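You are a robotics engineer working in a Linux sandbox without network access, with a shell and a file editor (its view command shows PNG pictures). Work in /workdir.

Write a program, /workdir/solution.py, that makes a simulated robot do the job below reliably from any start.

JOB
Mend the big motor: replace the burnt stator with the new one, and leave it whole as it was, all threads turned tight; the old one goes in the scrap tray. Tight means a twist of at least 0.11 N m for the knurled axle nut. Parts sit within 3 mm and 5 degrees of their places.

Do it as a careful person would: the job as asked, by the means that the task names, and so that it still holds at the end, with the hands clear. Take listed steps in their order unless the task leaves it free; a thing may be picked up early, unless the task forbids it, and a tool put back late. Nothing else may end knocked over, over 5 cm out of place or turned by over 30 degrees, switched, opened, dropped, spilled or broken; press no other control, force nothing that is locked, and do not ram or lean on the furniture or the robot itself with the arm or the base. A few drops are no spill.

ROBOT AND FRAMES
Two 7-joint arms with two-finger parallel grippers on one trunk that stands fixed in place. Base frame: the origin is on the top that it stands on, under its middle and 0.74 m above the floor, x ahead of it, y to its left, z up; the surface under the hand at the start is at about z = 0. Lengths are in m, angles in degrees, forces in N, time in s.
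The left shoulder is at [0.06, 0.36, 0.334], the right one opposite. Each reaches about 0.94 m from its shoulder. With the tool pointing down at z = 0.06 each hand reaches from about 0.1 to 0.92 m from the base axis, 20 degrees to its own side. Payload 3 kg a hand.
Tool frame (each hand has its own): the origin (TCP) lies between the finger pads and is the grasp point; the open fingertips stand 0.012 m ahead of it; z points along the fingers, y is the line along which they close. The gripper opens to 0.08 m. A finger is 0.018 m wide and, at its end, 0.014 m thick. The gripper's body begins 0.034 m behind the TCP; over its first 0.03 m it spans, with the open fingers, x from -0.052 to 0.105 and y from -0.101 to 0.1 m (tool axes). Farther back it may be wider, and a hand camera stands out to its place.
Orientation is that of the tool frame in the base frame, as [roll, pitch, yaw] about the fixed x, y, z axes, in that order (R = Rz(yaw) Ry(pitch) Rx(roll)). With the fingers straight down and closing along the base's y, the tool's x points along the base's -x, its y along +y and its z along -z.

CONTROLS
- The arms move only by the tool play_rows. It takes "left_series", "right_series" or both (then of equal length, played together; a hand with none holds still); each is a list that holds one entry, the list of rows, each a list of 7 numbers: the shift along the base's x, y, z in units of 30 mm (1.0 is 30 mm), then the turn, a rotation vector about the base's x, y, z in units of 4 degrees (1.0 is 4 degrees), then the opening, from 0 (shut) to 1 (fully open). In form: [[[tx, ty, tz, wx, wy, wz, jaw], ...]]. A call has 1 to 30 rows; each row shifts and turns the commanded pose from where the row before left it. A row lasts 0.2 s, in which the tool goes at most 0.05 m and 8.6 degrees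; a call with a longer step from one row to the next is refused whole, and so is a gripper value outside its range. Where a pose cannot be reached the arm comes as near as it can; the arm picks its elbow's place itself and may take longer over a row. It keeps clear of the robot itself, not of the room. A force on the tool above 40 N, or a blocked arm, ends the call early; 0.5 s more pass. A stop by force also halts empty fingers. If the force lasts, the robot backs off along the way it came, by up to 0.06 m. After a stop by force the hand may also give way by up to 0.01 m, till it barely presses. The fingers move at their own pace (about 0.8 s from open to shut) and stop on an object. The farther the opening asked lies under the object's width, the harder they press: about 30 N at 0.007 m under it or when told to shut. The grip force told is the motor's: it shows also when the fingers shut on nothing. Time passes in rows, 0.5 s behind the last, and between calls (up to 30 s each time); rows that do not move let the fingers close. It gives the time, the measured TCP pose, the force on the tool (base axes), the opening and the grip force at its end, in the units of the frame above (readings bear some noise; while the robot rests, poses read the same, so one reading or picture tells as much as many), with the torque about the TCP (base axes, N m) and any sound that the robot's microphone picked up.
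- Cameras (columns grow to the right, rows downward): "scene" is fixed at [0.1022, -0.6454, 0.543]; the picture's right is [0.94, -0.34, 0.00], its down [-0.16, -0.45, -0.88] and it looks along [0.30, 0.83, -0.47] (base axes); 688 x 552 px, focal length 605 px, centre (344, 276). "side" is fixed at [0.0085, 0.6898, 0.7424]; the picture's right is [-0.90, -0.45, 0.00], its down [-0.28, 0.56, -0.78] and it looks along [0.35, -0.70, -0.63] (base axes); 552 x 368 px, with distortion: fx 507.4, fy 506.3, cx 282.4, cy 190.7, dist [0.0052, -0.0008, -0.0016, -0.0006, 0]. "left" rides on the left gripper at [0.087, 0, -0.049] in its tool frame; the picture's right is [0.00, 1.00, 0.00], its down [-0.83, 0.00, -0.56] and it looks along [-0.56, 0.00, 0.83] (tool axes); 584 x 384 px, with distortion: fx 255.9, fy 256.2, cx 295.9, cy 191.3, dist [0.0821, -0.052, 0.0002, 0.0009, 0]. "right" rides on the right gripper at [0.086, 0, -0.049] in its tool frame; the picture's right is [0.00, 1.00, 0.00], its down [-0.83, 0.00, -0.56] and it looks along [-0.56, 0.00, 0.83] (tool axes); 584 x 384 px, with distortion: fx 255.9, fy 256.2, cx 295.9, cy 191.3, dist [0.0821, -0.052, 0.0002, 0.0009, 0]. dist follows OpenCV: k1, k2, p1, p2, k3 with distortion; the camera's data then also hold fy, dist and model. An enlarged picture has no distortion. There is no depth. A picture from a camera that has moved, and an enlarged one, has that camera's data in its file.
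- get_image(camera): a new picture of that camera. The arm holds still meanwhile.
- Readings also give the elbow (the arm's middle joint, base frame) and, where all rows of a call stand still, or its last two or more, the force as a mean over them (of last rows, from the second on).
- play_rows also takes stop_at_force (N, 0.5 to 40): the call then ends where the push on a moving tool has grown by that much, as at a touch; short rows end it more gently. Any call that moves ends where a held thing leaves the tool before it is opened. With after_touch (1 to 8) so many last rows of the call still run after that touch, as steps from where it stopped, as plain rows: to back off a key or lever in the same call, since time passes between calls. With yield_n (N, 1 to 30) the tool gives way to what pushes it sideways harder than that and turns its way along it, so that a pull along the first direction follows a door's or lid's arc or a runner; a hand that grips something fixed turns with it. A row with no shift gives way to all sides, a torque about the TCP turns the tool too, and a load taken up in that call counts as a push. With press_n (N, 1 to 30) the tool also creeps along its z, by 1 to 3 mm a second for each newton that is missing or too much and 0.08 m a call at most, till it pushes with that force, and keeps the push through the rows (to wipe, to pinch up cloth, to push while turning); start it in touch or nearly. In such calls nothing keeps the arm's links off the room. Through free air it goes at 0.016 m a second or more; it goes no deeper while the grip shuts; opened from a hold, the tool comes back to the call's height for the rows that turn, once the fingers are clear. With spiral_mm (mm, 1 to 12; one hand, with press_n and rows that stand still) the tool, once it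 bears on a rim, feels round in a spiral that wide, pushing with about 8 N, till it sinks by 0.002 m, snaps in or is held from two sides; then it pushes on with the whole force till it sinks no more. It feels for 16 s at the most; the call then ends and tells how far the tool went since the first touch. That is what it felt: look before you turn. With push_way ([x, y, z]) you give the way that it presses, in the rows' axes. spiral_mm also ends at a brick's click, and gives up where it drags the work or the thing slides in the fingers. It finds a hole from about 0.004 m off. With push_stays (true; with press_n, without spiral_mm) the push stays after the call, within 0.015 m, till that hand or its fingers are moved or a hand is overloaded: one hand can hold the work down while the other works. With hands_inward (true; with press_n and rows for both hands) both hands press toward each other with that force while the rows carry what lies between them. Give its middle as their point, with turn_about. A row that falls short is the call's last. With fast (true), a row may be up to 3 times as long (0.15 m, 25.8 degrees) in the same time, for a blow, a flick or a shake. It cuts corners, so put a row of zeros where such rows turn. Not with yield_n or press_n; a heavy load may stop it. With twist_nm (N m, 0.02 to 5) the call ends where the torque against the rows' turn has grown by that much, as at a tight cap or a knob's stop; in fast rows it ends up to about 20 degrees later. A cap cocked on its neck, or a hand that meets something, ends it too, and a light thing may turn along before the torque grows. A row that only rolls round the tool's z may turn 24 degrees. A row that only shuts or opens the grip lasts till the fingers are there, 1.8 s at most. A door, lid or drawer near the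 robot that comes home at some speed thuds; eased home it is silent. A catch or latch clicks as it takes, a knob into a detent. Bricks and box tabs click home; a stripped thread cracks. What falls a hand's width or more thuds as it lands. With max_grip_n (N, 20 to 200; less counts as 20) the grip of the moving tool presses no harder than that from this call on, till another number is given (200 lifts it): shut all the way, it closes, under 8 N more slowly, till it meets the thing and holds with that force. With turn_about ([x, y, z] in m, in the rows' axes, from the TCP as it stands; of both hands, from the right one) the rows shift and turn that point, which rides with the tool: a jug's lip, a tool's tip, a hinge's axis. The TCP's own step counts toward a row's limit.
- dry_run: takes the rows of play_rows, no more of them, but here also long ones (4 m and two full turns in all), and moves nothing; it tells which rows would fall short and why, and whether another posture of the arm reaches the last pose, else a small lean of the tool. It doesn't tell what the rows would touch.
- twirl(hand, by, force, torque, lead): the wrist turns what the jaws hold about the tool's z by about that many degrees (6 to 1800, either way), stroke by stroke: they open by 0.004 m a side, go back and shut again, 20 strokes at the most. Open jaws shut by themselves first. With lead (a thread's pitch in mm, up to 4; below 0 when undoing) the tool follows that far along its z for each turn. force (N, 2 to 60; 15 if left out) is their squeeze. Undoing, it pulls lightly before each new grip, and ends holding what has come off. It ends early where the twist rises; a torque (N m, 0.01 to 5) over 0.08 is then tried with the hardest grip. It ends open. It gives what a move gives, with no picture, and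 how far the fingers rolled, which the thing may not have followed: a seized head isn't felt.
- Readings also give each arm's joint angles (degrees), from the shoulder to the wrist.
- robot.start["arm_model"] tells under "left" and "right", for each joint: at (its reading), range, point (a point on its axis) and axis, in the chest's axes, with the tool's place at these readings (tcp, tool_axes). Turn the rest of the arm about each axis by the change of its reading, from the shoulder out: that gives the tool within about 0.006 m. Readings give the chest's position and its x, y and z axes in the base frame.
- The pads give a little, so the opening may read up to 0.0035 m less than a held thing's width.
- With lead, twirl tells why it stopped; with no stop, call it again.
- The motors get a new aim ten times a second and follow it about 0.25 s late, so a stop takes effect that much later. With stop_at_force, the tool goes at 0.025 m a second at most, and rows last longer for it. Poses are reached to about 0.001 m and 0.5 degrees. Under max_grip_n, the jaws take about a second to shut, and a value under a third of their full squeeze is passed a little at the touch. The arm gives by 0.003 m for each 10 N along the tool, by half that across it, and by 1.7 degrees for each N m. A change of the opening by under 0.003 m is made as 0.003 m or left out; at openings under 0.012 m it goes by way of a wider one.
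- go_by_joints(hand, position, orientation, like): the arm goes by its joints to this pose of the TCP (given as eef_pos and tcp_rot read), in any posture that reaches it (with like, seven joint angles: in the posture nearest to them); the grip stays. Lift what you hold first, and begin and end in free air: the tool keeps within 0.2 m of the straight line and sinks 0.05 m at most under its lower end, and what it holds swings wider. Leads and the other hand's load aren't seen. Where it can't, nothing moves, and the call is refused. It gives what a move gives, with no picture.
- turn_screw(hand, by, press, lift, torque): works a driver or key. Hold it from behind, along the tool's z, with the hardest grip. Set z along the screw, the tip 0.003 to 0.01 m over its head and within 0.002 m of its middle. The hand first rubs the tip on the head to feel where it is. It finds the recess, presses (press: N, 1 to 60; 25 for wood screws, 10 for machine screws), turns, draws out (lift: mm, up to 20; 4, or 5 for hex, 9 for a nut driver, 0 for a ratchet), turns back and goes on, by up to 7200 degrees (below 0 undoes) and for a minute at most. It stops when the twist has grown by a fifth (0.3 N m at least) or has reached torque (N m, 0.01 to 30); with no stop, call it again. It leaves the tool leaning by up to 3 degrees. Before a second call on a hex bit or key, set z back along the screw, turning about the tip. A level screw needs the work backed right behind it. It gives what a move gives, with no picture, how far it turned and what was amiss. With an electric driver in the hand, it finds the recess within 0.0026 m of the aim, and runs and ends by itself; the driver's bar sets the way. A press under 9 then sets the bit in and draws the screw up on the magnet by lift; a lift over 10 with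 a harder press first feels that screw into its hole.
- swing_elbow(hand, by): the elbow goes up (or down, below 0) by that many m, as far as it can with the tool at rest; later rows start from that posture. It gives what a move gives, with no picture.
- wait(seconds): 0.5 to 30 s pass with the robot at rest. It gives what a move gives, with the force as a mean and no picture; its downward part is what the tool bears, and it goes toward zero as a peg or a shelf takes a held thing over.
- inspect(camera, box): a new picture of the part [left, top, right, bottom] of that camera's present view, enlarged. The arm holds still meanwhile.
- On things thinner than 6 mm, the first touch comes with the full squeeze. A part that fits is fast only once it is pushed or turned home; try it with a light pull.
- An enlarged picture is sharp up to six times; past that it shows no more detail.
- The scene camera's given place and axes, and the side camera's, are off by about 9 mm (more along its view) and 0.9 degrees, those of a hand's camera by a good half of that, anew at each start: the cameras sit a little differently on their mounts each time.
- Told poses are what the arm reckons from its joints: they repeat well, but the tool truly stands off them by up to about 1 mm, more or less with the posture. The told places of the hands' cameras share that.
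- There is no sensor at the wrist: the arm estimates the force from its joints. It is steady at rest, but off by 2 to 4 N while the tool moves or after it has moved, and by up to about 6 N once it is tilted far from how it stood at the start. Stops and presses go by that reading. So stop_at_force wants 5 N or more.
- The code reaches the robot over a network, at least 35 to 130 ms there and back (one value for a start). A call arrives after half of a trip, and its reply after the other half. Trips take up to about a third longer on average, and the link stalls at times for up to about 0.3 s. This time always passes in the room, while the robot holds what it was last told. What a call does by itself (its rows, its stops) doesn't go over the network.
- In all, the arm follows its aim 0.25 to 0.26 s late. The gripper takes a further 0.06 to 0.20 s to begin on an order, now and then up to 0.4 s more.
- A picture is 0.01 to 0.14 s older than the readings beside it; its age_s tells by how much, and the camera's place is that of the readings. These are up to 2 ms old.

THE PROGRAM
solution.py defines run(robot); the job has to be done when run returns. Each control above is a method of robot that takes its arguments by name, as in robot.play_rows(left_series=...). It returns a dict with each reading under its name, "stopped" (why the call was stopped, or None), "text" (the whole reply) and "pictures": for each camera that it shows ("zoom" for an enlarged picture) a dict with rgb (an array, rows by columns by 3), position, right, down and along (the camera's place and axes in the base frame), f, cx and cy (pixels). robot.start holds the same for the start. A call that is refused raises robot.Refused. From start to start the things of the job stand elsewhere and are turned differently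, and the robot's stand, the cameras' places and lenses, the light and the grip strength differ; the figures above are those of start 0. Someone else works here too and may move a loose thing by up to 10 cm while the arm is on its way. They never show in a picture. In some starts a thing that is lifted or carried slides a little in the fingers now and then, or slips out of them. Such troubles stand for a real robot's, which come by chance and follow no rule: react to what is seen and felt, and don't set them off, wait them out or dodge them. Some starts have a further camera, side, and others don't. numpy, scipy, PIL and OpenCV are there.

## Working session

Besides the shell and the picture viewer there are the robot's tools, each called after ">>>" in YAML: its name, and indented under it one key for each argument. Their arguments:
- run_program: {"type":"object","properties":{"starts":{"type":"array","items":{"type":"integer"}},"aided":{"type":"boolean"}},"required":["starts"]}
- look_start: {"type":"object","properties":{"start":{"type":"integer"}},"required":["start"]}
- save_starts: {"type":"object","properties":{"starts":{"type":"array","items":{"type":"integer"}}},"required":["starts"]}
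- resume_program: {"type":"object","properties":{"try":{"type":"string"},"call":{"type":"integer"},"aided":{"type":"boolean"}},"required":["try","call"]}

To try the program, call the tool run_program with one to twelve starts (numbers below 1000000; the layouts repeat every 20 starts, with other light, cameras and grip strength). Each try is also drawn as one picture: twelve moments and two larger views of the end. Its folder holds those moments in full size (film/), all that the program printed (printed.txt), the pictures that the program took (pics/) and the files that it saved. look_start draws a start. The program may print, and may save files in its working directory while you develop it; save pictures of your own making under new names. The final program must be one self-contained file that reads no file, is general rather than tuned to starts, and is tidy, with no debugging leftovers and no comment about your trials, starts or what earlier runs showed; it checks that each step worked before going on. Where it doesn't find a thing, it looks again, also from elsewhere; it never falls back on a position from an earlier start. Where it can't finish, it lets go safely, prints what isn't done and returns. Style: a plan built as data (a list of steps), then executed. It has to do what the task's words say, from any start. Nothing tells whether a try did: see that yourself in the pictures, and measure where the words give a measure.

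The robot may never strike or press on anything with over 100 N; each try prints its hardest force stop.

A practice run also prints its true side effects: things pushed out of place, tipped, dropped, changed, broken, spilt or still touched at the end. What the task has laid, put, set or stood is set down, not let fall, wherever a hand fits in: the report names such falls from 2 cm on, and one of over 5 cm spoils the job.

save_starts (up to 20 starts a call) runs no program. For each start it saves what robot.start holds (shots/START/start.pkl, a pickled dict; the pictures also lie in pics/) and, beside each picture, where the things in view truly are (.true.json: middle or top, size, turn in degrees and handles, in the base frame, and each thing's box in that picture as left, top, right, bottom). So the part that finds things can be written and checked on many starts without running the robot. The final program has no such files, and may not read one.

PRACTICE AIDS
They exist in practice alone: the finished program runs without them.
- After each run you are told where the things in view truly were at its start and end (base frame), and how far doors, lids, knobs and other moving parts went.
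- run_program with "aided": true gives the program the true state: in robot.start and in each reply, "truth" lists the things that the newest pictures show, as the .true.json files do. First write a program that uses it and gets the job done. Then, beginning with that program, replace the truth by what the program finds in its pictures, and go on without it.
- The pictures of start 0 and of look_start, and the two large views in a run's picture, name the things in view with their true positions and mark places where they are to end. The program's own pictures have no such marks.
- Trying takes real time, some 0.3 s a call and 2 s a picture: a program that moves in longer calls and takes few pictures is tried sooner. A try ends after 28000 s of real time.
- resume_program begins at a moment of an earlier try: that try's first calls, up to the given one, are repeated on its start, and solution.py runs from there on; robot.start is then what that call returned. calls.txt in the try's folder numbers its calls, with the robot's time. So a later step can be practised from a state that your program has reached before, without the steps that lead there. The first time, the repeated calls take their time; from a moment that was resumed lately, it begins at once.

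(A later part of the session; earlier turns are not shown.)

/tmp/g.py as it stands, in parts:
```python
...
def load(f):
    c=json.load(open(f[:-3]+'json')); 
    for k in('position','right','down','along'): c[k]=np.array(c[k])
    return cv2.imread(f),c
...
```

```bash
cd /workdir && cat dev/src/30_bench.py dev/src/50_eyes_truth.py dev/src/90_probe.py dev/src/x_left.py
```

```text
def box_points(xs, ys, zs, step=0.009):
    """Points on the faces of a box."""
    lines = [np.linspace(*ends, int(abs(ends[1] - ends[0]) / step) + 2) for ends in (xs, ys, zs)]
    grid = np.stack(np.meshgrid(*lines, indexing="ij"), axis=-1)
    shell = np.ones(grid.shape[:3], bool)
    shell[1:-1, 1:-1, 1:-1] = False
    return grid[shell]


def hand_points(gap):
    """The hand's outline in the tool frame: body, clamp, camera, wrist and fingers."""
    boxes = [box_points((-0.03, 0.03), (-0.104, 0.104), (-0.075, -0.036)),
             box_points((-0.03, 0.03), (-0.104, 0.104), (-0.112, -0.075), 0.03),
             box_points((-0.052, -0.03), (-0.018, 0.018), (-0.08, -0.042)),
             box_points((0.03, 0.105), (-0.015, 0.015), (-0.06, -0.034)),
             box_points((-0.07, 0.07), (-0.07, 0.07), (-0.30, -0.115), 0.035)]
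    for side in (-1, 1):
        inner = side * gap / 2
        boxes.append(box_points((-0.009, 0.009), (inner, inner + side * 0.015), (-0.008, 0.012), 0.006))
        boxes.append(box_points((-0.011, 0.011), (inner, inner + side * 0.026), (-0.036, -0.012)))
    return np.vstack(boxes)


def ring(radius, z, count=24):
    angles = np.arange(count) * 360 / count
    return np.column_stack([radius * heading(angles).T, np.full(count, z)])


def part_points(part):
    """A part's outline about its middle."""
    points = [ring(part.radius, -part.height / 2), ring(part.radius, part.height / 2)]
    if part is PROPELLER:
        points.append(box_points((-BLADE_REACH, BLADE_REACH), (-0.016, 0.016), (-0.008, 0.012)))
    return np.vstack(points)


def block(centre, top, half=(0, 0), yaw=0, radius=0, slope=0):
    """An upright obstacle: a rounded box, whose front may slope back."""
    return [centre[0], centre[1], yaw, *half, radius, top, slope]


def clearance(points, blocks):
    """The least distance between the points and the obstacles."""
    x, y, yaw, half_x, half_y, radius, top, slope = np.array(blocks).T[:, :, None]
    cos, sin = heading(yaw)
    east, north, z = points[:, 0] - x, points[:, 1] - y, points[:, 2]
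    along, across = east * cos + north * sin, north * cos - east * sin
    beside = np.hypot(np.maximum(abs(along) - half_x, 0), np.maximum(abs(across) - half_y, 0)) - radius
    off_slope = np.where(slope > 0, (z - slope * (along + half_x)) / np.hypot(1, slope), -1)
    return np.maximum(beside, np.maximum(z - top, off_slope)).min()


ROBOT_BLOCKS = [block((0, 0), 0.05, radius=0.05), block((-0.03, 0), 0.105, (0.097, 0.019), radius=0.005),
                block((-0.06, 0), 0.6, (0.07, 0.02)),
                *(block((0.06, y), 0.45, radius=0.08) for y in (-0.36, 0.36)),
                *(block((-0.01, y), 0.03, (0.08, 0.10)) for y in (-0.36, 0.36))]


class Bench:
    """What has been seen on the table, and the room that it leaves to the hand."""

    def __init__(self):
        self.axle = None        # x, y
        self.plate_yaw = 0.0
        self.tray = None        # Place
        self.leaflet = None     # Place of the middle of its foot, yaw toward its back
        self.table = None       # TableMap
        self.places = {}        # Part -> Place; a held part has none
        self.home_yaw = {}      # Part -> its turn in the whole motor

    def on_axle(self, part, underside=None, yaw=None):
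        z = (part.seat if underside is None else underside) + part.height / 2
        yaw = self.home_yaw.get(part, 0.0) if yaw is None else yaw
        return Place(np.array([*self.axle, z]), yaw, mounted=True)

    def blocks(self, without=None, motor=True):
        blocks = list(ROBOT_BLOCKS)
        if self.leaflet:
            middle = self.leaflet.centre[:2] + LEAFLET_HALF[0] * heading(self.leaflet.yaw)
            blocks.append(block(middle, LEAFLET_TOP, LEAFLET_HALF, self.leaflet.yaw, slope=LEAFLET_SLOPE))
        if self.table:
            blocks.append(block((self.table.far_edge + 0.1, 0), 1.0, (0.1, 1.0)))
        if self.tray:
            for quarter in range(4):
                yaw = self.tray.yaw + 90 * quarter
                wall = self.tray.centre[:2] + (TRAY_HALF[quarter % 2] - 0.002) * heading(yaw)
                blocks.append(block(wall, TRAY_RIM, (0, TRAY_HALF[1 - quarter % 2]), yaw, 0.003))
        if self.axle is not None and motor:
            blocks += [block(self.axle, PLATE_TOP, PLATE_HALF, self.plate_yaw),
                       block(self.axle, 0.049, radius=0.026), block(self.axle, AXLE_TOP, radius=0.008)]
        for part, place in self.places.items():
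            if part is without or (place.mounted and not motor):
                continue
            top = place.centre[2] + part.half_height(place)
            reach = np.hypot(part.radius, part.height / 2 * place.lying)
            blocks.append(block(place.centre, top, radius=reach))
            if part is PROPELLER:
                yaw = place.yaw + 90 * place.lying
                blocks.append(block(place.centre, place.centre[2] + 0.014, (BLADE_REACH, 0.016), yaw))
        return blocks


def room(pose, shape, blocks):
    """Clearance of a shape given in the tool frame, with the hand at pose."""
    return clearance(pose[:3] + shape @ tool_axes(*pose[3:]).T, blocks)


def strain(pose):
    """How awkward a pose is: wrist too near, too far, rolled far, or back by the trunk."""
    wrist = pose[:3] - 0.21 * tool_axes(*pose[3:])[:, 2]
    reach = np.linalg.norm((wrist - SHOULDER)[:2])
    roll = bearing_of(wrist - SHOULDER) - pose[3]
    by_trunk = max(0, 0.15 - wrist[0]) + max(0, 0.25 - np.hypot(wrist[0] - SHOULDER[0], wrist[1] + SHOULDER[1]))
    return max(0, 0.36 - reach) + 2 * max(0, reach - 0.68) + max(0, abs(roll + 45) - 110) / 500 + 2 * by_trunk


def yaws_at(point, step=5):
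    """The yaws that the wrist's roll allows over a point."""
    middle = bearing_of(point[:2] - SHOULDER[:2]) + 45
    return np.arange(np.ceil((middle - 145) / step) * step, middle + 145, step)


class View:
    """A picture with its camera, corrected by the calibration."""

    def __init__(self, picture, correction):
        self.picture = picture
        self.rgb = picture["rgb"]
        self.aim(correction)

    def aim(self, correction):
        axes = np.array([self.picture[name] for name in ("right", "down", "along")]).T
        self.position = self.picture["position"] + axes @ correction[:3]
        self.axes = axes @ Rotation.from_rotvec(correction[3:]).as_matrix()

    def project(self, points):
        seen = (points - self.position) @ self.axes
        depth = np.maximum(seen[..., 2], 1e-3)
        x, y = seen[..., 0] / depth, seen[..., 1] / depth
        if "dist" in self.picture:
            k1, k2, p1, p2, k3 = self.picture["dist"]
            r2 = np.minimum(x * x + y * y, 2.0)
            gain = 1 + r2 * (k1 + r2 * (k2 + r2 * k3))
            x, y = (x * gain + 2 * p1 * x * y + p2 * (r2 + 2 * x * x),
                    y * gain + 2 * p2 * x * y + p1 * (r2 + 2 * y * y))
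        f = self.picture["f"]
        return np.stack([self.picture["cx"] + f * x, self.picture["cy"] + self.picture.get("fy", f) * y], -1) - 0.5


TRUE = {PROPELLER: "large black propeller", NUT: "knurled axle nut", SPACER: "red spacer", BELL: "motor bell",
        BEARING: "ball bearing", COLLAR: "brass collar", BURNT_STATOR: "burnt stator", NEW_STATOR: "new stator"}


class FakeTable:
    def __init__(s, axle): s.far_edge = axle[0] + 0.42; s.axle = axle
    def is_bare(s, points, margin): return points[:, 0].min() > s.axle[0] - 0.3


class Eyes:
    def __init__(self, arm, bench):
        self.arm, self.bench = arm, bench
        self.correction = np.zeros(6)
        start = arm.state["pictures"]["right"]
        self.mount = {name: arm.axes.T @ start[name] for name in ("right", "down", "along")}
        self.offset = arm.axes.T @ (start["position"] - arm.point)
        self.lens = start
        self.T = {t["name"]: t for t in arm.state.get("truth", [])}

    def note(self, reply):
        self.now = {t["name"]: t for t in reply.get("truth", [])}
        self.T.update(self.now)

    def wide(self):
        reply = self.arm.call("get_image", camera="right"); self.note(reply)
        return View(reply["pictures"]["right"], self.correction)

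    def close(self, point, size):
        axes = self.arm.axes
        live = View({**self.lens, **{name: axes @ axis for name, axis in self.mount.items()},
                     "position": self.arm.point + axes @ self.offset}, self.correction)
        frame = np.array(live.rgb.shape[1::-1])
        height = self.lens["f"] * size / max(0.03, (point - live.position) @ live.axes[:, 2])
        extent = frame * np.clip(height / frame[1], 1 / 6, 1)
        corner = np.clip(live.project(point) - extent / 2, 0, frame - extent)
        reply = self.arm.call("inspect", camera="right", box=[int(v) for v in (*corner, *(corner + extent))]); self.note(reply)
        return View(reply["pictures"]["zoom"], self.correction)

    def true_place(self, part):
        t = self.now.get(TRUE[part])
        if not t: return None
        c = np.array(t["centre"], float)
        if t["tilt"] > 3: print("  TILTED", t)
        mounted = np.linalg.norm(c[:2] - self.bench.axle) < 0.006 and c[2] > 0.045
        if mounted: c[:2] = self.bench.axle
        if not mounted and c[2] < part.height / 2 + 0.001: c[2] = part.height / 2
        return Place(c, t["yaw"], lying=45 < t["tilt"] < 135, mounted=bool(mounted))

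    def survey(self, views):
        b, T = self.bench, self.T
        b.axle = np.array(T["motor bell"]["centre"][:2]); b.axle[1] = round((b.axle[1] - 0.0275) / 0.05) * 0.05 + 0.0275
        t = T["lift scrap"]; b.tray = Place(np.array([*t["top"][:2], 0.0]), t["yaw"])
        t = T["motor leaflet"]; yaw = t["yaw"] + 90
        b.leaflet = Place(np.array([*(np.array(t["centre"][:2]) - 0.097 * heading(yaw)), 0]), yaw)
        b.table = FakeTable(b.axle)
        for part in WHOLE_MOTOR + (NEW_STATOR,):
            b.home_yaw[part] = -90.0
        for part in WHOLE_MOTOR:
            b.places[part] = b.on_axle(part)
        t = T["new stator"]; b.places[NEW_STATOR] = Place(np.array(t["centre"]), t["yaw"])
        return True

    def calibrate(self, views): return True

    def measure(self, part, place):
        self.close(place.centre, max(0.06, 4 * part.radius) if part is not PROPELLER else 0.2)
        seen = self.true_place(part)
        if seen and np.linalg.norm(seen.centre - place.centre) < 0.015: return seen

    def find(self, part, near):
        self.wide()
        seen = self.true_place(part)
        if seen: self.close(seen.centre, 0.08)
        return seen

    def find_tray(self):
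        self.wide()
        t = self.T["lift scrap"]
        return Place(np.array([*t["top"][:2], 0.0]), t["yaw"])

    def in_hand(self, part, grip):
        self.close(self.arm.point + self.arm.axes @ grip.offset, max(0.04, 3.2 * part.radius))
        t = self.now.get(TRUE[part])
        if not t: print("  no truth for the held part"); return grip
        off = self.arm.axes.T @ (np.array(t["centre"]) - self.arm.point)
        d = np.linalg.norm(off - grip.offset)
        if d > 0.0017 or t["tilt"] > 1: print("  SLID", np.round(off - grip.offset, 4), t["tilt"])
        if d > 0.02: return None
        spin = t["yaw"] - self.arm.pose[3]
        return replace(grip, offset=off if d > 0.0017 else grip.offset, spin=spin)


import inspect as _inspect, pickle as _pickle, time as _time, traceback as _tb
np.set_printoptions(precision=4, suppress=True, linewidth=200)
_plain_run = run


class _Proxy:
    def __init__(s, robot):
        s._r = robot; s.start = robot.start; s.Refused = robot.Refused; s.log = []; s.trace = []; s.n = 0
    def __getattr__(s, name):
        def call(**k):
            r = getattr(s._r, name)(**k); s.n += 1
            fr = [f for f in _inspect.stack(0)[1:9]]
            path = [f.function for f in fr]
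            loc = {}
            for f in fr[::-1]:
                for key in ("part", "place", "grip"):
                    v = f.frame.f_locals.get(key)
                    if v is not None: loc[key] = v.name if key == "part" else dict(v.__dict__) if hasattr(v, "__dict__") else v
            if r.get("pictures"):
                pic = dict(list(r["pictures"].values())[0])
                pic["rgb"] = cv2.imencode(".png", np.ascontiguousarray(pic["rgb"]))[1]
                s.log.append(dict(n=s.n, path=path, loc=loc, pic=pic, truth=r.get("truth"),
                                  state={a: b for a, b in r.items() if a.startswith("right_")}))
            heard = [l for l in r["text"].split("\n") if l.startswith("heard")]
            if "right_eef_pos" in r:
                s.trace.append(f"{s.n:4d} t={r['clock']:6.1f} {name:9s} {'<'.join(path[1:5]):44s} p={r['right_eef_pos']} r={r['right_tcp_rot']} F={r['right_ft_force']} Mz={r['right_moment'][2]} gap={r['right_finger_gap']} g={r['right_grip_force']} q={[int(q) for q in r['right_joint angles']]} {(r['stopped'] or '')[:110]} {heard or ''}")
            else:
                s.trace.append(f"{s.n:4d} {name} {r.get('right hand would fall short', '')[:200]}")
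            if heard and "thud" in heard[0]: print("  HEARD", heard, "call", s.n)
            return r
        return call


def run(robot):
    proxy = _Proxy(robot); t0 = _time.time(); c0 = _time.process_time()
    try:
        import builtins, io, contextlib
        buf = io.StringIO()
        with contextlib.redirect_stdout(buf):
            try: _plain_run(proxy)
            except Exception: print(_tb.format_exc())
        open("log.txt", "w").write(buf.getvalue())
        step = ""
        for line in buf.getvalue().split("\n"):
            if line.startswith("step "): step = line.split(":")[0][5:]
            elif line.strip() and not line.startswith("  ."): print(step, line[:200])
    except Exception:
        print(_tb.format_exc())
    finally:
        _pickle.dump(proxy.log, open("shots.pkl", "wb"))
        open("trace.txt", "w").write("\n".join(proxy.trace))
        print(f"calls {proxy.n}, pictures {len(proxy.log)}, real {_time.time() - t0:.0f} s, cpu {_time.process_time() - c0:.0f} s")


def left_to(job, p, R):
    st = job.arm.state
    p0, R0 = np.array(st["left_eef_pos"]), turn("xyz", st["left_tcp_rot"])
    rv = Rotation.from_matrix(R @ R0.T).as_rotvec(degrees=True)
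    n = int(max(np.linalg.norm(p - p0) / 0.035, np.linalg.norm(rv) / 7)) + 1
    r = job.arm.call("play_rows", left_series=[[[float(v) for v in (*((p - p0) / n / 0.03), *(rv / n / 4), 1)]] * n])
    print(r["left_eef_pos"], r["left_joint angles"], r["left_elbow"], r["stopped"])


def run(robot):
    job = Job(robot)
    M = np.array([0.191, 0.2275])
    job.arm.move(np.array([0.33, 0.05, 0.33, 90, 0]))
    def test():
        for z, lean in ((0.33, 0), (0.17, 0), (0.077, 0), (0.07, 36)):
            out = ""
            for yaw in range(-30, 291, 20):
                out += "Y" if job.arm.reaches([np.array([0.33, 0.05, 0.2, yaw, lean]), np.array([*M, max(z, 0.17), yaw, lean]), np.array([*M, z, yaw, lean])]) else "."
            print("   ", z, lean, out)
    left_to(job, np.array([0.25, 0.70, 0.5]), tool_axes(60, 0))
    left_to(job, np.array([0.25, 0.70, 0.5]), tool_axes(90, -45)); job.arm.call("get_image", camera="left")
    left_to(job, np.array([0.25, 0.70, 0.5]), tool_axes(135, -45)); job.arm.call("get_image", camera="left")
    left_to(job, np.array([0.25, 0.70, 0.5]), tool_axes(60, 0))
    left_to(job, np.array([0.06, 0.85, 0.6]), tool_axes(90, 0)); test()
    left_to(job, np.array([-0.2, 0.75, 0.6]), tool_axes(135, 0)); job.arm.call("get_image", camera="left"); test()
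```

```bash
cd /workdir && cat dev/src/60_job.py; ls runs
```

```text
class Job:
    """The steps of the plan."""

    def __init__(self, robot):
        self.arm = Arm(robot)
        self.bench = Bench()
        self.eyes = Eyes(self.arm, self.bench)
        self.held = None        # Part
        self.grip = None        # Grip

    # ---- getting about

    def shape(self, gap=None):
        """The hand with what it holds, in the tool frame."""
        points = hand_points(max(self.arm.gap, 0.01) if gap is None else gap)
        if self.held:
            points = np.vstack([points, self.grip.offset + part_points(self.held) @ self.grip.axes.T])
        return points

    def way_to(self, goal):
        """Up, across and down, no higher than the obstacles call for."""
        start, shape, blocks = self.arm.pose, self.shape(), self.bench.blocks()
        span = goal - start
        count = int(max(np.linalg.norm(span[:2]) / 0.015, np.abs(span[3:]).max() / 8)) + 2
        z = max(start[2], goal[2])
        wanted = 0.012 if count > 2 else 0.002
        for pose in np.linspace(start, goal, count):
            while z < HIGH and room(at_height(pose, z), shape, blocks) < wanted:
                z += 0.01
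        return [at_height(start, z), at_height(goal, z), goal]

    def travel(self, goal):
        for pose in self.way_to(goal):
            self.arm.move(pose)

    def best(self, options, gap, blocks, least=0.002):
        """The cheapest of the (cost, pose, ...) options that has room and can be reached."""
        shape, refusals = self.shape(gap), 0
        queue = [(cost + strain(pose), number, False) for number, (cost, pose, *_) in enumerate(options)]
        heapq.heapify(queue)
        while queue and refusals < 40:
            cost, number, measured = heapq.heappop(queue)
            pose = options[number][1]
            if not measured:
                space = room(pose, shape, blocks)
                if space >= least:
                    heapq.heappush(queue, (cost + 15 * max(0, 0.015 - space), number, True))
            elif self.arm.reaches(self.way_to(at_height(pose, pose[2] + 0.06)) + [pose]):
                return options[number][1:]
            else:
                refusals += 1
        return None

    def look_down_on(self, point, z=HIGH):
        """Bring the camera over a point, looking down as straight as the arm allows."""
        options = []
        for lean in (34, 17, 0):
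            for yaw in yaws_at(np.array(point), 30):
                camera = tool_axes(yaw, lean) @ [0.087, 0, -0.049]
                cost = (34 - lean) / 100 + abs(yaw - 90) / 500
                options.append((cost, np.array([*(point - camera[:2]), z, yaw, lean])))
        choice = self.best(options, None, self.bench.blocks(), 0.015)
        if choice:
            self.travel(choice[0])

    # ---- finding and taking

    def grasp_for(self, part, place):
        """The hand's pose and the grip for taking a part from its place."""
        yaws = yaws_at(place.centre)
        if place.lying:
            yaws = snapped(yaws, place.yaw + 180, 360 if part in (BELL, PROPELLER) else 180)
            grips = [(lean / 100, side_grip(part, lean)) for lean in (-20, -10, 0)]
        else:
            yaws = snapped(yaws, place.yaw, 180) if part is PROPELLER else yaws
            leans = {part.lean} if place.mounted else {part.lean, 0, 20, -20}
            grips = [(0.12 * (lean != part.lean), usual_grip(part, lean)) for lean in sorted(leans)]
        liked = 90 if place.mounted else self.arm.pose[3]
        options = [(cost + abs(yaw - liked) / 3000, grip.hand_pose(place.centre, yaw, grip.lean - 90 * place.lying),
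                    replace(grip, spin=place.yaw - yaw)) for cost, grip in grips for yaw in yaws]
        choice = self.best(options, part.opening, self.bench.blocks(part, motor=not place.mounted))
        if not choice:
            raise Unfinished(f"the hand cannot get at the {part.name}")
        return choice

    def look_at(self, part, pose):
        """Look at a part from over the pose in which it is gripped, and search if it is not there."""
        place = self.bench.places[part]
        self.travel(at_height(pose, max(pose[2] + 0.045, AXLE_TOP + 0.03 if place.mounted else 0.07)))
        self.bench.places[part] = self.eyes.measure(part, place) or self.search(part)
        return self.bench.places[part]

    def locate(self, part):
        """Look until the part is seen under the poised hand; give its place and the grasp."""
        for _ in range(TRIES):
            expected = self.bench.places[part]
            pose, grip = self.grasp_for(part, expected)
            seen = self.look_at(part, pose)
            shift, swing = seen.centre - expected.centre, wrap(seen.yaw - expected.yaw, 180)
            turned = seen.lying != expected.lying or ((seen.lying or part is PROPELLER) and abs(swing) > 4)
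            if np.linalg.norm(shift) < 0.004 and not turned:
                return seen, pose + [*shift, 0, 0], replace(grip, spin=seen.yaw - pose[3])
        raise Unfinished(f"the {part.name} does not stay where it is seen")

    def search(self, part):
        """Look for a part that is not where it was: near there, on the axle, then all over."""
        print(f"  looking for the {part.name}")
        last = self.bench.places.pop(part)
        for point in [last.centre[:2], self.bench.axle, (0.28, -0.1), (0.28, 0.15), (0.28, 0.32), (0.42, -0.2)]:
            self.look_down_on(point)
            seen = self.eyes.find(part, last.centre)
            if seen:
                return seen
        raise Unfinished(f"the {part.name} is nowhere to be seen")

    def reach_round(self, part):
        """Bring the open fingers down round a part."""
        place, pose, grip = self.locate(part)
        self.arm.set_gap(part.opening)
        top = max(place.centre[2] + part.half_height(place), AXLE_TOP * place.mounted)
        self.arm.move(at_height(pose, top + 0.022), step=0.02)
        if self.arm.feel(pose[2], force=8) and self.arm.point[2] > pose[2] + 0.002:
            raise Setback("the fingers met something on their way down")
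        return place, grip

    def shut_on(self, part):
        self.arm.set_gap(0)
        if not -0.005 < self.arm.gap - 2 * part.radius < 0.002:
            raise Setback(f"the fingers shut to {self.arm.gap:.4f} m")

    def fetch(self, part):
        """Take a part from wherever it is and lift it free."""
        place, grip = self.reach_round(part)
        underside = place.centre[2] - part.half_height(place)
        if part is NUT and place.mounted and underside < THREAD_START - 0.0005:
            outcome = self.run_thread(-1)
            if "come off" not in outcome:
                raise Setback(f"it is still on its thread ({outcome})")
        self.shut_on(part)
        self.held, self.grip = part, grip
        del self.bench.places[part]
        rise = AXLE_TOP + 0.012 - underside if place.mounted else 0.02
        if self.arm.feel(self.arm.point[2] + max(rise, 0.015), force=30):
            raise Setback("it does not come free")

    def run_thread(self, way, **options):
        """Twirl the nut down (way 1) or up (way -1) its thread; tell why that ended."""
        pose = self.arm.pose
        for _ in range(TRIES):
            reply = self.arm.twirl(1800 * way, **options)
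            print("  .twirl", reply["stopped"], reply["fingers rolled"], self.arm.point)
            if reply["stopped"]:
                return reply["stopped"]
            travel = abs(reply["fingers rolled"]) / 360 * THREAD_PITCH / 1000
            pose[2] = np.clip(pose[2] - way * travel, NUT.seat + NUT.hold, THREAD_START + NUT.hold)
            self.arm.move(np.array([*pose[:3], self.arm.pose[3], 0]), step=0.01)
        return "no end of the thread was felt"

    def check_grip(self):
        """See how the held part sits in the fingers now."""
        seen = self.eyes.in_hand(self.held, self.grip)
        if seen is None:
            raise Setback("it is not in the fingers as it should be")
        self.grip = seen

    def let_go(self, place):
        part, self.held = self.held, None
        self.bench.places[part] = place
        self.arm.set_gap(part.opening)
        top = max(place.centre[2] + part.height / 2, AXLE_TOP * place.mounted)
        self.arm.move(at_height(self.arm.pose, max(top + 0.03, self.arm.point[2] + 0.045)), step=0.02)

    # ---- putting down

    def standing_pose(self, spot, yaw):
        """The hand's pose in which the held part, as upright as may be, touches down at a spot."""
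        part, lean = self.held, np.clip(self.grip.lean, *LEAN_LIMITS)
        tip = np.radians(abs(self.grip.lean - lean))
        rise = part.height / 2 * np.cos(tip) + part.radius * np.sin(tip)
        return self.grip.hand_pose(spot + [0, 0, rise], yaw, lean)

    def set_down(self, spot, yaw):
        """Lower the held part until it stands, and let go."""
        part = self.held
        self.travel(self.standing_pose(spot + [0, 0, 0.035], yaw))
        self.check_grip()
        pose = self.standing_pose(spot, yaw)
        self.arm.move(at_height(pose, pose[2] + 0.012), step=0.02)
        for _ in range(3):
            if not self.arm.feel(pose[2] - 0.002, force=5) or self.arm.point[2] < pose[2] + 0.004:
                return self.let_go(Place(spot + [0, 0, part.height / 2], yaw + self.grip.spin))
        raise Setback("something is in the way under it")

    def parking_options(self):
        """Free spots near the motor, away from the new stator and the tray."""
        part, bench = self.held, self.bench
        keep_free = [place.centre[:2] for place in (bench.tray, bench.places.get(NEW_STATOR)) if place]
        berth = 0.13 if part.height > 0.02 else 0.075
        blocks, outline, options = bench.blocks(), part_points(part) * [1, 1, 0], []
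        for distance in np.arange(0.10, 0.30, 0.015):
            for angle in np.arange(0, 360, 0.9 / distance):
                spot = np.array([*(bench.axle + distance * heading(angle)), 0])
                if clearance(spot[None], blocks) < part.radius + 0.028:
                    continue
                for yaw in yaws_at(spot, 20):
                    points = spot + outline @ turn("z", yaw + self.grip.spin).T
                    if bench.table.is_bare(points, 0.02) and clearance(points, blocks) > 0.02:
                        nearest = [np.linalg.norm(points[:, :2] - other, axis=1).min() for other in keep_free]
                        cost = distance + 2 * sum(max(0, berth - gap) for gap in nearest) + abs(yaw - 90) / 4000
                        options.append((cost, self.standing_pose(spot, yaw), spot))
        return options

    def park(self):
        """Stand the held part on a free spot of the table."""
        choice = self.best(self.parking_options(), self.held.opening, self.bench.blocks(), 0.008)
        if not choice:
            raise Unfinished(f"there is no free spot for the {self.held.name}")
        pose, spot = choice
        self.set_down(spot, pose[3])

    def lay_in_tray(self):
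        """Stand the held part on the floor of the tray."""
        for _ in range(TRIES):
            tray, options = self.bench.tray, []
            for yaw in yaws_at(tray.centre):
                for shift in (0, 0.008, 0.016, 0.022):
                    spot = np.array([*(tray.centre[:2] - shift * heading(yaw)), TRAY_FLOOR])
                    options.append((shift, self.standing_pose(spot, yaw), spot))
            choice = self.best(options, self.held.opening, self.bench.blocks())
            if not choice:
                print("  NO ROOM IN TRAY")
                return self.park()
            pose, spot = choice
            print("  .tray room", room(pose, self.shape(self.held.opening), self.bench.blocks()))
            self.travel(at_height(pose, 0.14))
            self.bench.tray = self.eyes.find_tray() or tray
            if np.linalg.norm(self.bench.tray.centre - tray.centre) < 0.003:
                return self.set_down(spot, pose[3])
        raise Unfinished("the tray does not stay where it is seen")

    def fits_motor(self):
        """Whether the part is held so that fingers and palm stay off the motor as it is seated."""
        usual = usual_grip(self.held)
        aside, _, deeper = tool_axes(0, self.grip.lean) @ self.grip.offset - tool_axes(0, usual.lean) @ usual.offset
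        return abs(self.grip.lean - usual.lean) < 4 and abs(aside) < 0.004 and -0.005 < deeper < 0.002

    def mount(self):
        """Slide the held part down the axle to its seat; stand it down first if it is held badly."""
        part, bench = self.held, self.bench
        if not self.fits_motor():
            return self.park()
        seat = bench.on_axle(part, THREAD_START if part is NUT else None)
        over = bench.on_axle(part, AXLE_TOP + 0.006).centre
        yaws = snapped(yaws_at(over), seat.yaw - self.grip.spin, part.period)
        options = [(abs(yaw - 90) / 3000, self.grip.hand_pose(seat.centre, yaw)) for yaw in yaws]
        choice = self.best(options, part.opening, bench.blocks(motor=False))
        if not choice:
            raise Unfinished(f"the hand cannot get at the motor with the {part.name}")
        yaw = choice[0][3]
        self.travel(self.grip.hand_pose(over + [0, 0, 0.012], yaw))
        self.check_grip()
        if not self.fits_motor():
            return self.park()
        yaw = snapped(yaw, seat.yaw - self.grip.spin, part.period)[0]
        self.arm.move(self.grip.hand_pose(over, yaw), step=0.02)
        self.slide_down(self.grip.hand_pose(seat.centre, yaw)[2], 0.008 if part is PROPELLER else 0.002)
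        if part is PROPELLER:
            reply = self.arm.press(20, rows=12)
            print("  press", reply["stopped"], self.arm.point, [l for l in reply["text"].split("\n") if "heard" in l])
        if part is NUT:
            self.run_thread(1, torque=0.15)
        self.let_go(bench.on_axle(part))

    def slide_down(self, home, slack):
        """Lower the hand to the height home, feeling for the hole wherever the part catches."""
        for _ in range(4):
            touched = self.arm.feel(home - 0.002)
            print("  .insert", touched, round(self.arm.point[2] - home, 4), self.arm.state["right_ft_force"])
            if not touched or self.arm.point[2] < home + slack:
                return
            reply = self.arm.press(6 if self.held is NUT else 8, spiral_mm=4)
            print("  spiral", reply["stopped"], round(self.arm.point[2] - home, 4))
        raise Setback("it does not go down the axle")

    def bring(self, part, deliver, arrived):
        """Fetch a part and deliver it, again after each setback, until it is seen to be there."""
        for _ in range(TRIES):
            try:
                if not self.held:
                    self.fetch(part)
                self.check_grip()
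                deliver()
                pose = self.arm.pose
                if part is NUT and self.bench.places[part].mounted:
                    pose = self.grasp_for(part, self.bench.places[part])[0]
                if arrived(part, self.look_at(part, pose - [0, 0, 0.045, 0, 0])):
                    return
                print(f"  the {part.name} is not in its place yet")
            except Setback as setback:
                print(f"  {part.name}: {setback}")
                self.back_off(part)
        raise Unfinished(f"the {part.name} could not be brought to its place")

    def back_off(self, part):
        """After a setback: open the hand unless it still holds the part, and rise."""
        if not self.held or self.arm.gap < 2 * part.radius - 0.005:
            if self.held:
                self.bench.places[part] = Place(np.array([*self.arm.point[:2], part.height / 2]))
            self.held = None
            self.arm.set_gap(part.opening)
        self.arm.feel(max(self.arm.point[2], AXLE_TOP + part.hold + 0.02), force=15)

    # ---- checks

    def is_parked(self, part, place):
        return not place.mounted and not place.lying

    def is_in_tray(self, part, place):
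        tray = self.bench.tray
        return bool(np.all(np.abs((place.centre - tray.centre) @ tray.axes)[:2] < TRAY_HALF))

    def is_seated(self, part, place):
        return place.mounted and abs(place.centre[2] - part.height / 2 - part.seat) < 0.002

    # ---- the plan's steps

    def clear_left_arm(self):
        shift = LEFT_ASIDE - self.arm.state["left_eef_pos"]
        count = int(np.linalg.norm(shift) / 0.035) + 1
        row = [float(v) for v in shift / count / 0.03] + [0.0, 0.0, 0.0, 1.0]
        reply = self.arm.call("play_rows", left_series=[[row] * count])
        if np.linalg.norm(LEFT_ASIDE - reply["left_eef_pos"]) > 0.05:
            raise Unfinished("the left arm did not get out of the way")

    def survey(self):
        views = []
        for number, point in enumerate([(0.27, -0.1), (0.27, 0.18), (0.36, 0.05), (0.2, 0.08)]):
            self.look_down_on(point)
            views.append(self.eyes.wide())
            if number and self.eyes.survey(views):
                return
        raise Unfinished("the motor, the new stator and the tray were not all found")

    def calibrate(self):
        views = []
        for z, yaw, lean in ((0.26, 90, 0), (0.17, 0, 0), (0.17, 90, 0), (0.17, 180, 0), (0.2, 180, 30), (0.2, 90, 30)):
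            pose = np.array([*self.bench.axle, z, yaw, lean])
            if room(pose, self.shape(), self.bench.blocks()) > 0.01 and self.arm.reaches(self.way_to(pose)):
                self.travel(pose)
                views.append(self.eyes.close(np.array([*self.bench.axle, 0.05]), 0.2))
        if not self.eyes.calibrate(views):
            raise Unfinished("the motor's plate could not be measured")

    def take_off(self, part):
        self.bring(part, self.park, self.is_parked)

    def scrap(self, part):
        self.bring(part, self.lay_in_tray, self.is_in_tray)

    def put_on(self, part):
        self.bring(part, self.mount, self.is_seated)

    def tighten(self, part):
        """Turn the nut on with the hardest grip, and measure the twist that it bears."""
        for _ in range(TRIES):
            self.reach_round(part)
            self.shut_on(part)
            pose = self.arm.pose
            self.arm.play(np.linspace(pose, pose - [0, 0, 0, 12, 0], 7)[1:])
            loaded = self.arm.call("wait", seconds=0.5)["right_moment"][2]
            self.arm.set_gap(part.opening)
            twist = loaded - self.arm.call("wait", seconds=0.5)["right_moment"][2]
            self.arm.move(at_height(self.arm.pose, AXLE_TOP + 0.045), step=0.02)
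            print(f"  twist on the nut: {twist:.2f} N m")
            if twist >= TIGHT + 0.02:
                return
        raise Unfinished("the nut is not tight")

    def withdraw(self):
        self.arm.move(at_height(self.arm.pose, HIGH))


def run(robot):
    job = Job(robot)
    for number, (title, step, *arguments) in enumerate(PLAN):
        print(f"step {number + 1}: {title}")
        try:
            getattr(job, step)(*arguments)
        except (Setback, Unfinished, robot.Refused) as trouble:
            print(f"stopped: {trouble}")
            print("not done: " + "; ".join(title for title, *_ in PLAN[number:]))
            return
    print("done: the motor is whole again with the new stator, and the burnt one is in the tray")
002_start7
003_start7
004_start7
005_start7
006_start7
007_start7
008_start7
009_start7
010_start7
011_start7
012_start7
013_start7
014_start7
015_start7
016_start7
017_start7
018_start6
019_start6
020_start6
020_start7
021_start14
```

```bash
cd /workdir && ls runs/021_start14 runs/021_start14/pics; cat runs/021_start14/log.txt; cat dev/mont.py; python3 - <<'E'
import pickle
s=pickle.load(open('shots/14/start.pkl','rb'))
print(s.keys())
import pprint
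pprint.pprint(s['arm_model'],width=200,compact=True)
E
```

```text
runs/021_start14:
calls.txt
film
film.png
log.txt
pics
printed.txt
shots.pkl
solution.py
trace.txt

runs/021_start14/pics:
000_left.json
000_left.png
000_right.json
000_right.png
000_scene.json
000_scene.png
000_side.json
000_side.png
005_left.json
005_left.png
007_left.json
007_left.png
081_left.json
081_left.png
[0.2494, 0.6993, 0.4998] [-40.9, -31.5, -14.8, 123.7, -7.5, 86.9, 6.8] [-0.027, 0.312, 0.645] None
[0.2509, 0.7003, 0.4998] [-58.9, -51.5, 4.5, 151.9, -29.7, 45.0, 50.1] [-0.0361, 0.1893, 0.5951] None
[0.2502, 0.7006, 0.4996] [-78.8, -39.4, 28.6, 135.2, -27.7, 74.0, 86.4] [0.0709, 0.2101, 0.6239] None
[0.2507, 0.7005, 0.4999] [-50.7, -30.3, -7.6, 123.6, -3.7, 86.4, 2.8] [-0.005, 0.298, 0.6481] None
[0.0593, 0.85, 0.6009] [-63.1, -8.5, -23.8, 87.4, -3.5, 100.5, 2.8] [0.0431, 0.4001, 0.658] None
    0.33 0 .................
    0.17 0 .................
    0.077 0 .................
    0.07 36 YYY...........Y..
[-0.1995, 0.7492, 0.5986] [-76.6, -16.0, -38.0, 92.0, -9.6, 100.6, 19.7] [0.0052, 0.3479, 0.656] None
    0.33 0 ......YYYY.......
    0.17 0 YYY.YYYYYY....YYY
    0.077 0 .YY...YYYY.....Y.
    0.07 36 YYY...........Y..
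import sys,glob
from PIL import Image,ImageDraw
def mont(fs,out='/tmp/m.png',cols=3,scale=1.0):
    ims=[Image.open(f).convert('RGB') for f in fs]
    w=int(max(i.width for i in ims)*scale);h=int(max(i.height for i in ims)*scale)
    rows=(len(ims)+cols-1)//cols
    W=Image.new('RGB',(w*min(cols,len(ims)),h*rows))
    for k,(i,f) in enumerate(zip(ims,fs)):
        i=i.resize((int(i.width*scale),int(i.height*scale)),Image.LANCZOS)
        ImageDraw.Draw(i).text((3,3),f.split('/')[-1],fill=(255,255,0))
        W.paste(i,(w*(k%cols),h*(k//cols)))
    W.save(out)
if __name__=='__main__':
    cols=int(sys.argv[1]);scale=float(sys.argv[2])
    mont(sys.argv[3:],cols=cols,scale=scale)
dict_keys(['stopped', 'text', 'clock', 'left_eef_pos', 'left_tcp_rot', 'left_ft_force', 'left_moment', 'left_finger_gap', 'left_grip_force', 'left_joint angles', 'left_elbow', 'right_eef_pos', 'right_tcp_rot', 'right_ft_force', 'right_moment', 'right_finger_gap', 'right_grip_force', 'right_joint angles', 'right_elbow', 'chest position', 'chest axes', 'head pan, tilt', 'pictures', 'arm_model'])
{'left': {'at': [-17.4, -25.24, -1.28, 136.5, -0.6, 68.69, -18.37],
          'axis': [[0.0, 0.0, -1.0], [-0.299, 0.9542, 0.0], [0.4068, 0.1275, -0.9046], [-0.3183, 0.948, -0.0095], [-0.8846, -0.2933, 0.3627], [-0.3147, 0.9492, 0.0002], [-0.0007, -0.0004, 1.0]],
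          'point': [[0.06, 0.36, 0.0], [0.06, 0.36, 0.0], [-0.0686, 0.3197, 0.2859], [0.0021, 0.3438, 0.321], [0.3699, 0.4666, 0.2587], [0.3699, 0.4666, 0.2587], [0.4535, 0.4944, 0.1517]],
          'range': [[-164.0, 164.0], [-99.0, 99.0], [-164.0, 164.0], [6.0, 174.0], [-164.0, 164.0], [-33.0, 179.0], [-209.0, 119.0]],
          'slides': [False, False, False, False, False, False, False],
          'tcp': [0.4536, 0.4944, 0.0517],
          'tool_axes': [[-1.0, 0.0005, -0.0007], [0.0005, 1.0, 0.0004], [0.0007, 0.0004, -1.0]]},
 'right': {'at': [2.05, -7.97, -1.92, 119.72, -0.29, 68.23, 0.22],
           'axis': [[0.0, 0.0, 1.0], [-0.0358, 0.9994, 0.0], [-0.1385, -0.005, 0.9903], [-0.0026, 1.0, 0.0046], [0.9287, 0.0042, -0.3707], [-0.0045, 1.0, -0.0001], [0.0002, -0.0001, -1.0]],
           'point': [[0.06, -0.36, 0.0], [0.06, -0.36, 0.0], [0.0162, -0.3616, 0.313], [0.0979, -0.3614, 0.3244], [0.4852, -0.3601, 0.2587], [0.4852, -0.3601, 0.2587], [0.5732, -0.3597, 0.1517]],
           'range': [[-164.0, 164.0], [-99.0, 99.0], [-164.0, 164.0], [6.0, 174.0], [-164.0, 164.0], [-33.0, 179.0], [-209.0, 119.0]],
           'slides': [False, False, False, False, False, False, False],
           'tcp': [0.5732, -0.3597, 0.0517],
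           'tool_axes': [[-1.0, -0.0006, -0.0002], [-0.0006, 1.0, -0.0001], [0.0002, -0.0001, -1.0]]}}
```

```bash
cd /workdir && python3 dev/mont.py 2 1.0 runs/021_start14/pics/005_left.png runs/021_start14/pics/007_left.png runs/021_start14/pics/081_left.png runs/021_start14/pics/000_side.png; ls runs/021_start14/film; grep dry_run runs/021_start14/trace.txt | cut -c1-230 | awk 'NR%6==0'
```

```text
00_0s.png
01_6s.png
02_6s.png
03_14s.png
04_14s.png
05_19s.png
06_19s.png
07_24s.png
08_24s.png
09_29s.png
10_29s.png
11_29s.png
  14 dry_run row 3, 4 (row 3: the arm would meet the other arm; short by 0.043 m and 0.0 degrees; no clear posture reaches the last pose from here)
  20 dry_run row 5, 6 (row 5: the arm would meet the other arm; short by 0.064 m and 0.0 degrees; no clear posture reaches the last pose from here)
  26 dry_run row 5, 6 (row 5: the arm would meet the other arm; short by 0.006 m and 0.0 degrees; no clear posture reaches the last pose from here; it does with the tool turned by [-4.0, 14.0, 0.0] degrees about t
  32 dry_run row 3, 4 (row 3: the arm would meet the other arm; short by 0.005 m and 0.0 degrees; no clear posture reaches the last pose from here; it does with the tool turned by [0.0, 15.0, 0.0] degrees about th
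  38 dry_run row 5, 6 (row 5: the arm would meet the other arm; short by 0.028 m and 0.0 degrees; no clear posture reaches the last pose from here; it does with the tool turned by [26.0, 15.0, 0.0] degrees about t
  44 dry_run row 5, 6 (row 5: the arm would meet the other arm; short by 0.006 m and 0.0 degrees; another posture of the arm reaches the last pose)
  50 dry_run row 3, 4 (row 3: the arm would meet the other arm; short by 0.005 m and 0.0 degrees; another posture of the arm reaches the last pose)
  56 dry_run row 6, 7 (row 6: the arm would meet the other arm; short by 0.031 m and 0.0 degrees; no clear posture reaches the last pose from here; it does with the tool turned by [19.0, 23.0, 0.0] degrees about t
  62 dry_run 
  68 dry_run row 2, 3, 4 (row 2: the arm would meet the other arm; short by 0.03 m and 0.0 degrees; no clear posture reaches the last pose from here; it does with the tool turned by [27.0, 0.0, 12.0] degrees about
  74 dry_run 
  82 dry_run row 4, 5 (row 4: the arm would meet the other arm; short by 0.061 m and 0.0 degrees; no clear posture reaches the last pose from here)
  88 dry_run 
  94 dry_run row 6, 7 (row 6: the arm would meet the other arm; short by 0.041 m and 0.0 degrees; no clear posture reaches the last pose from here; it does with the tool turned by [0.0, 30.0, 0.0] degrees about th
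 100 dry_run 
 106 dry_run row 4, 5 (row 4: the arm would meet the other arm; short by 0.006 m and 0.0 degrees; no clear posture reaches the last pose from here; it does with the tool turned by [15.0, -3.0, 0.0] degrees about t
 112 dry_run 
 118 dry_run row 4 (row 4: the arm would meet the robot's body; short by 0.042 m and 0.0 degrees; no clear posture reaches the last pose from here; it does with the tool turned by [5.0, 14.0, 0.0] degrees about th
 124 dry_run row 5, 6 (row 5: the arm would meet the other arm; short by 0.018 m and 0.0 degrees; no clear posture reaches the last pose from here; it does with the tool turned by [15.0, 3.0, 0.0] degrees about th
 130 dry_run 
 136 dry_run row 3, 4 (row 3: the arm would meet the other arm; short by 0.087 m and 0.0 degrees; no clear posture reaches the last pose from here; it does with the tool turned by [21.0, 17.0, -12.0] degrees about
 142 dry_run row 6 (row 6: the arm would meet the robot's body; short by 0.064 m and 0.0 degrees; no clear posture reaches the last pose from here; it does with the tool turned by [21.0, 12.0, 18.0] degrees about 
```

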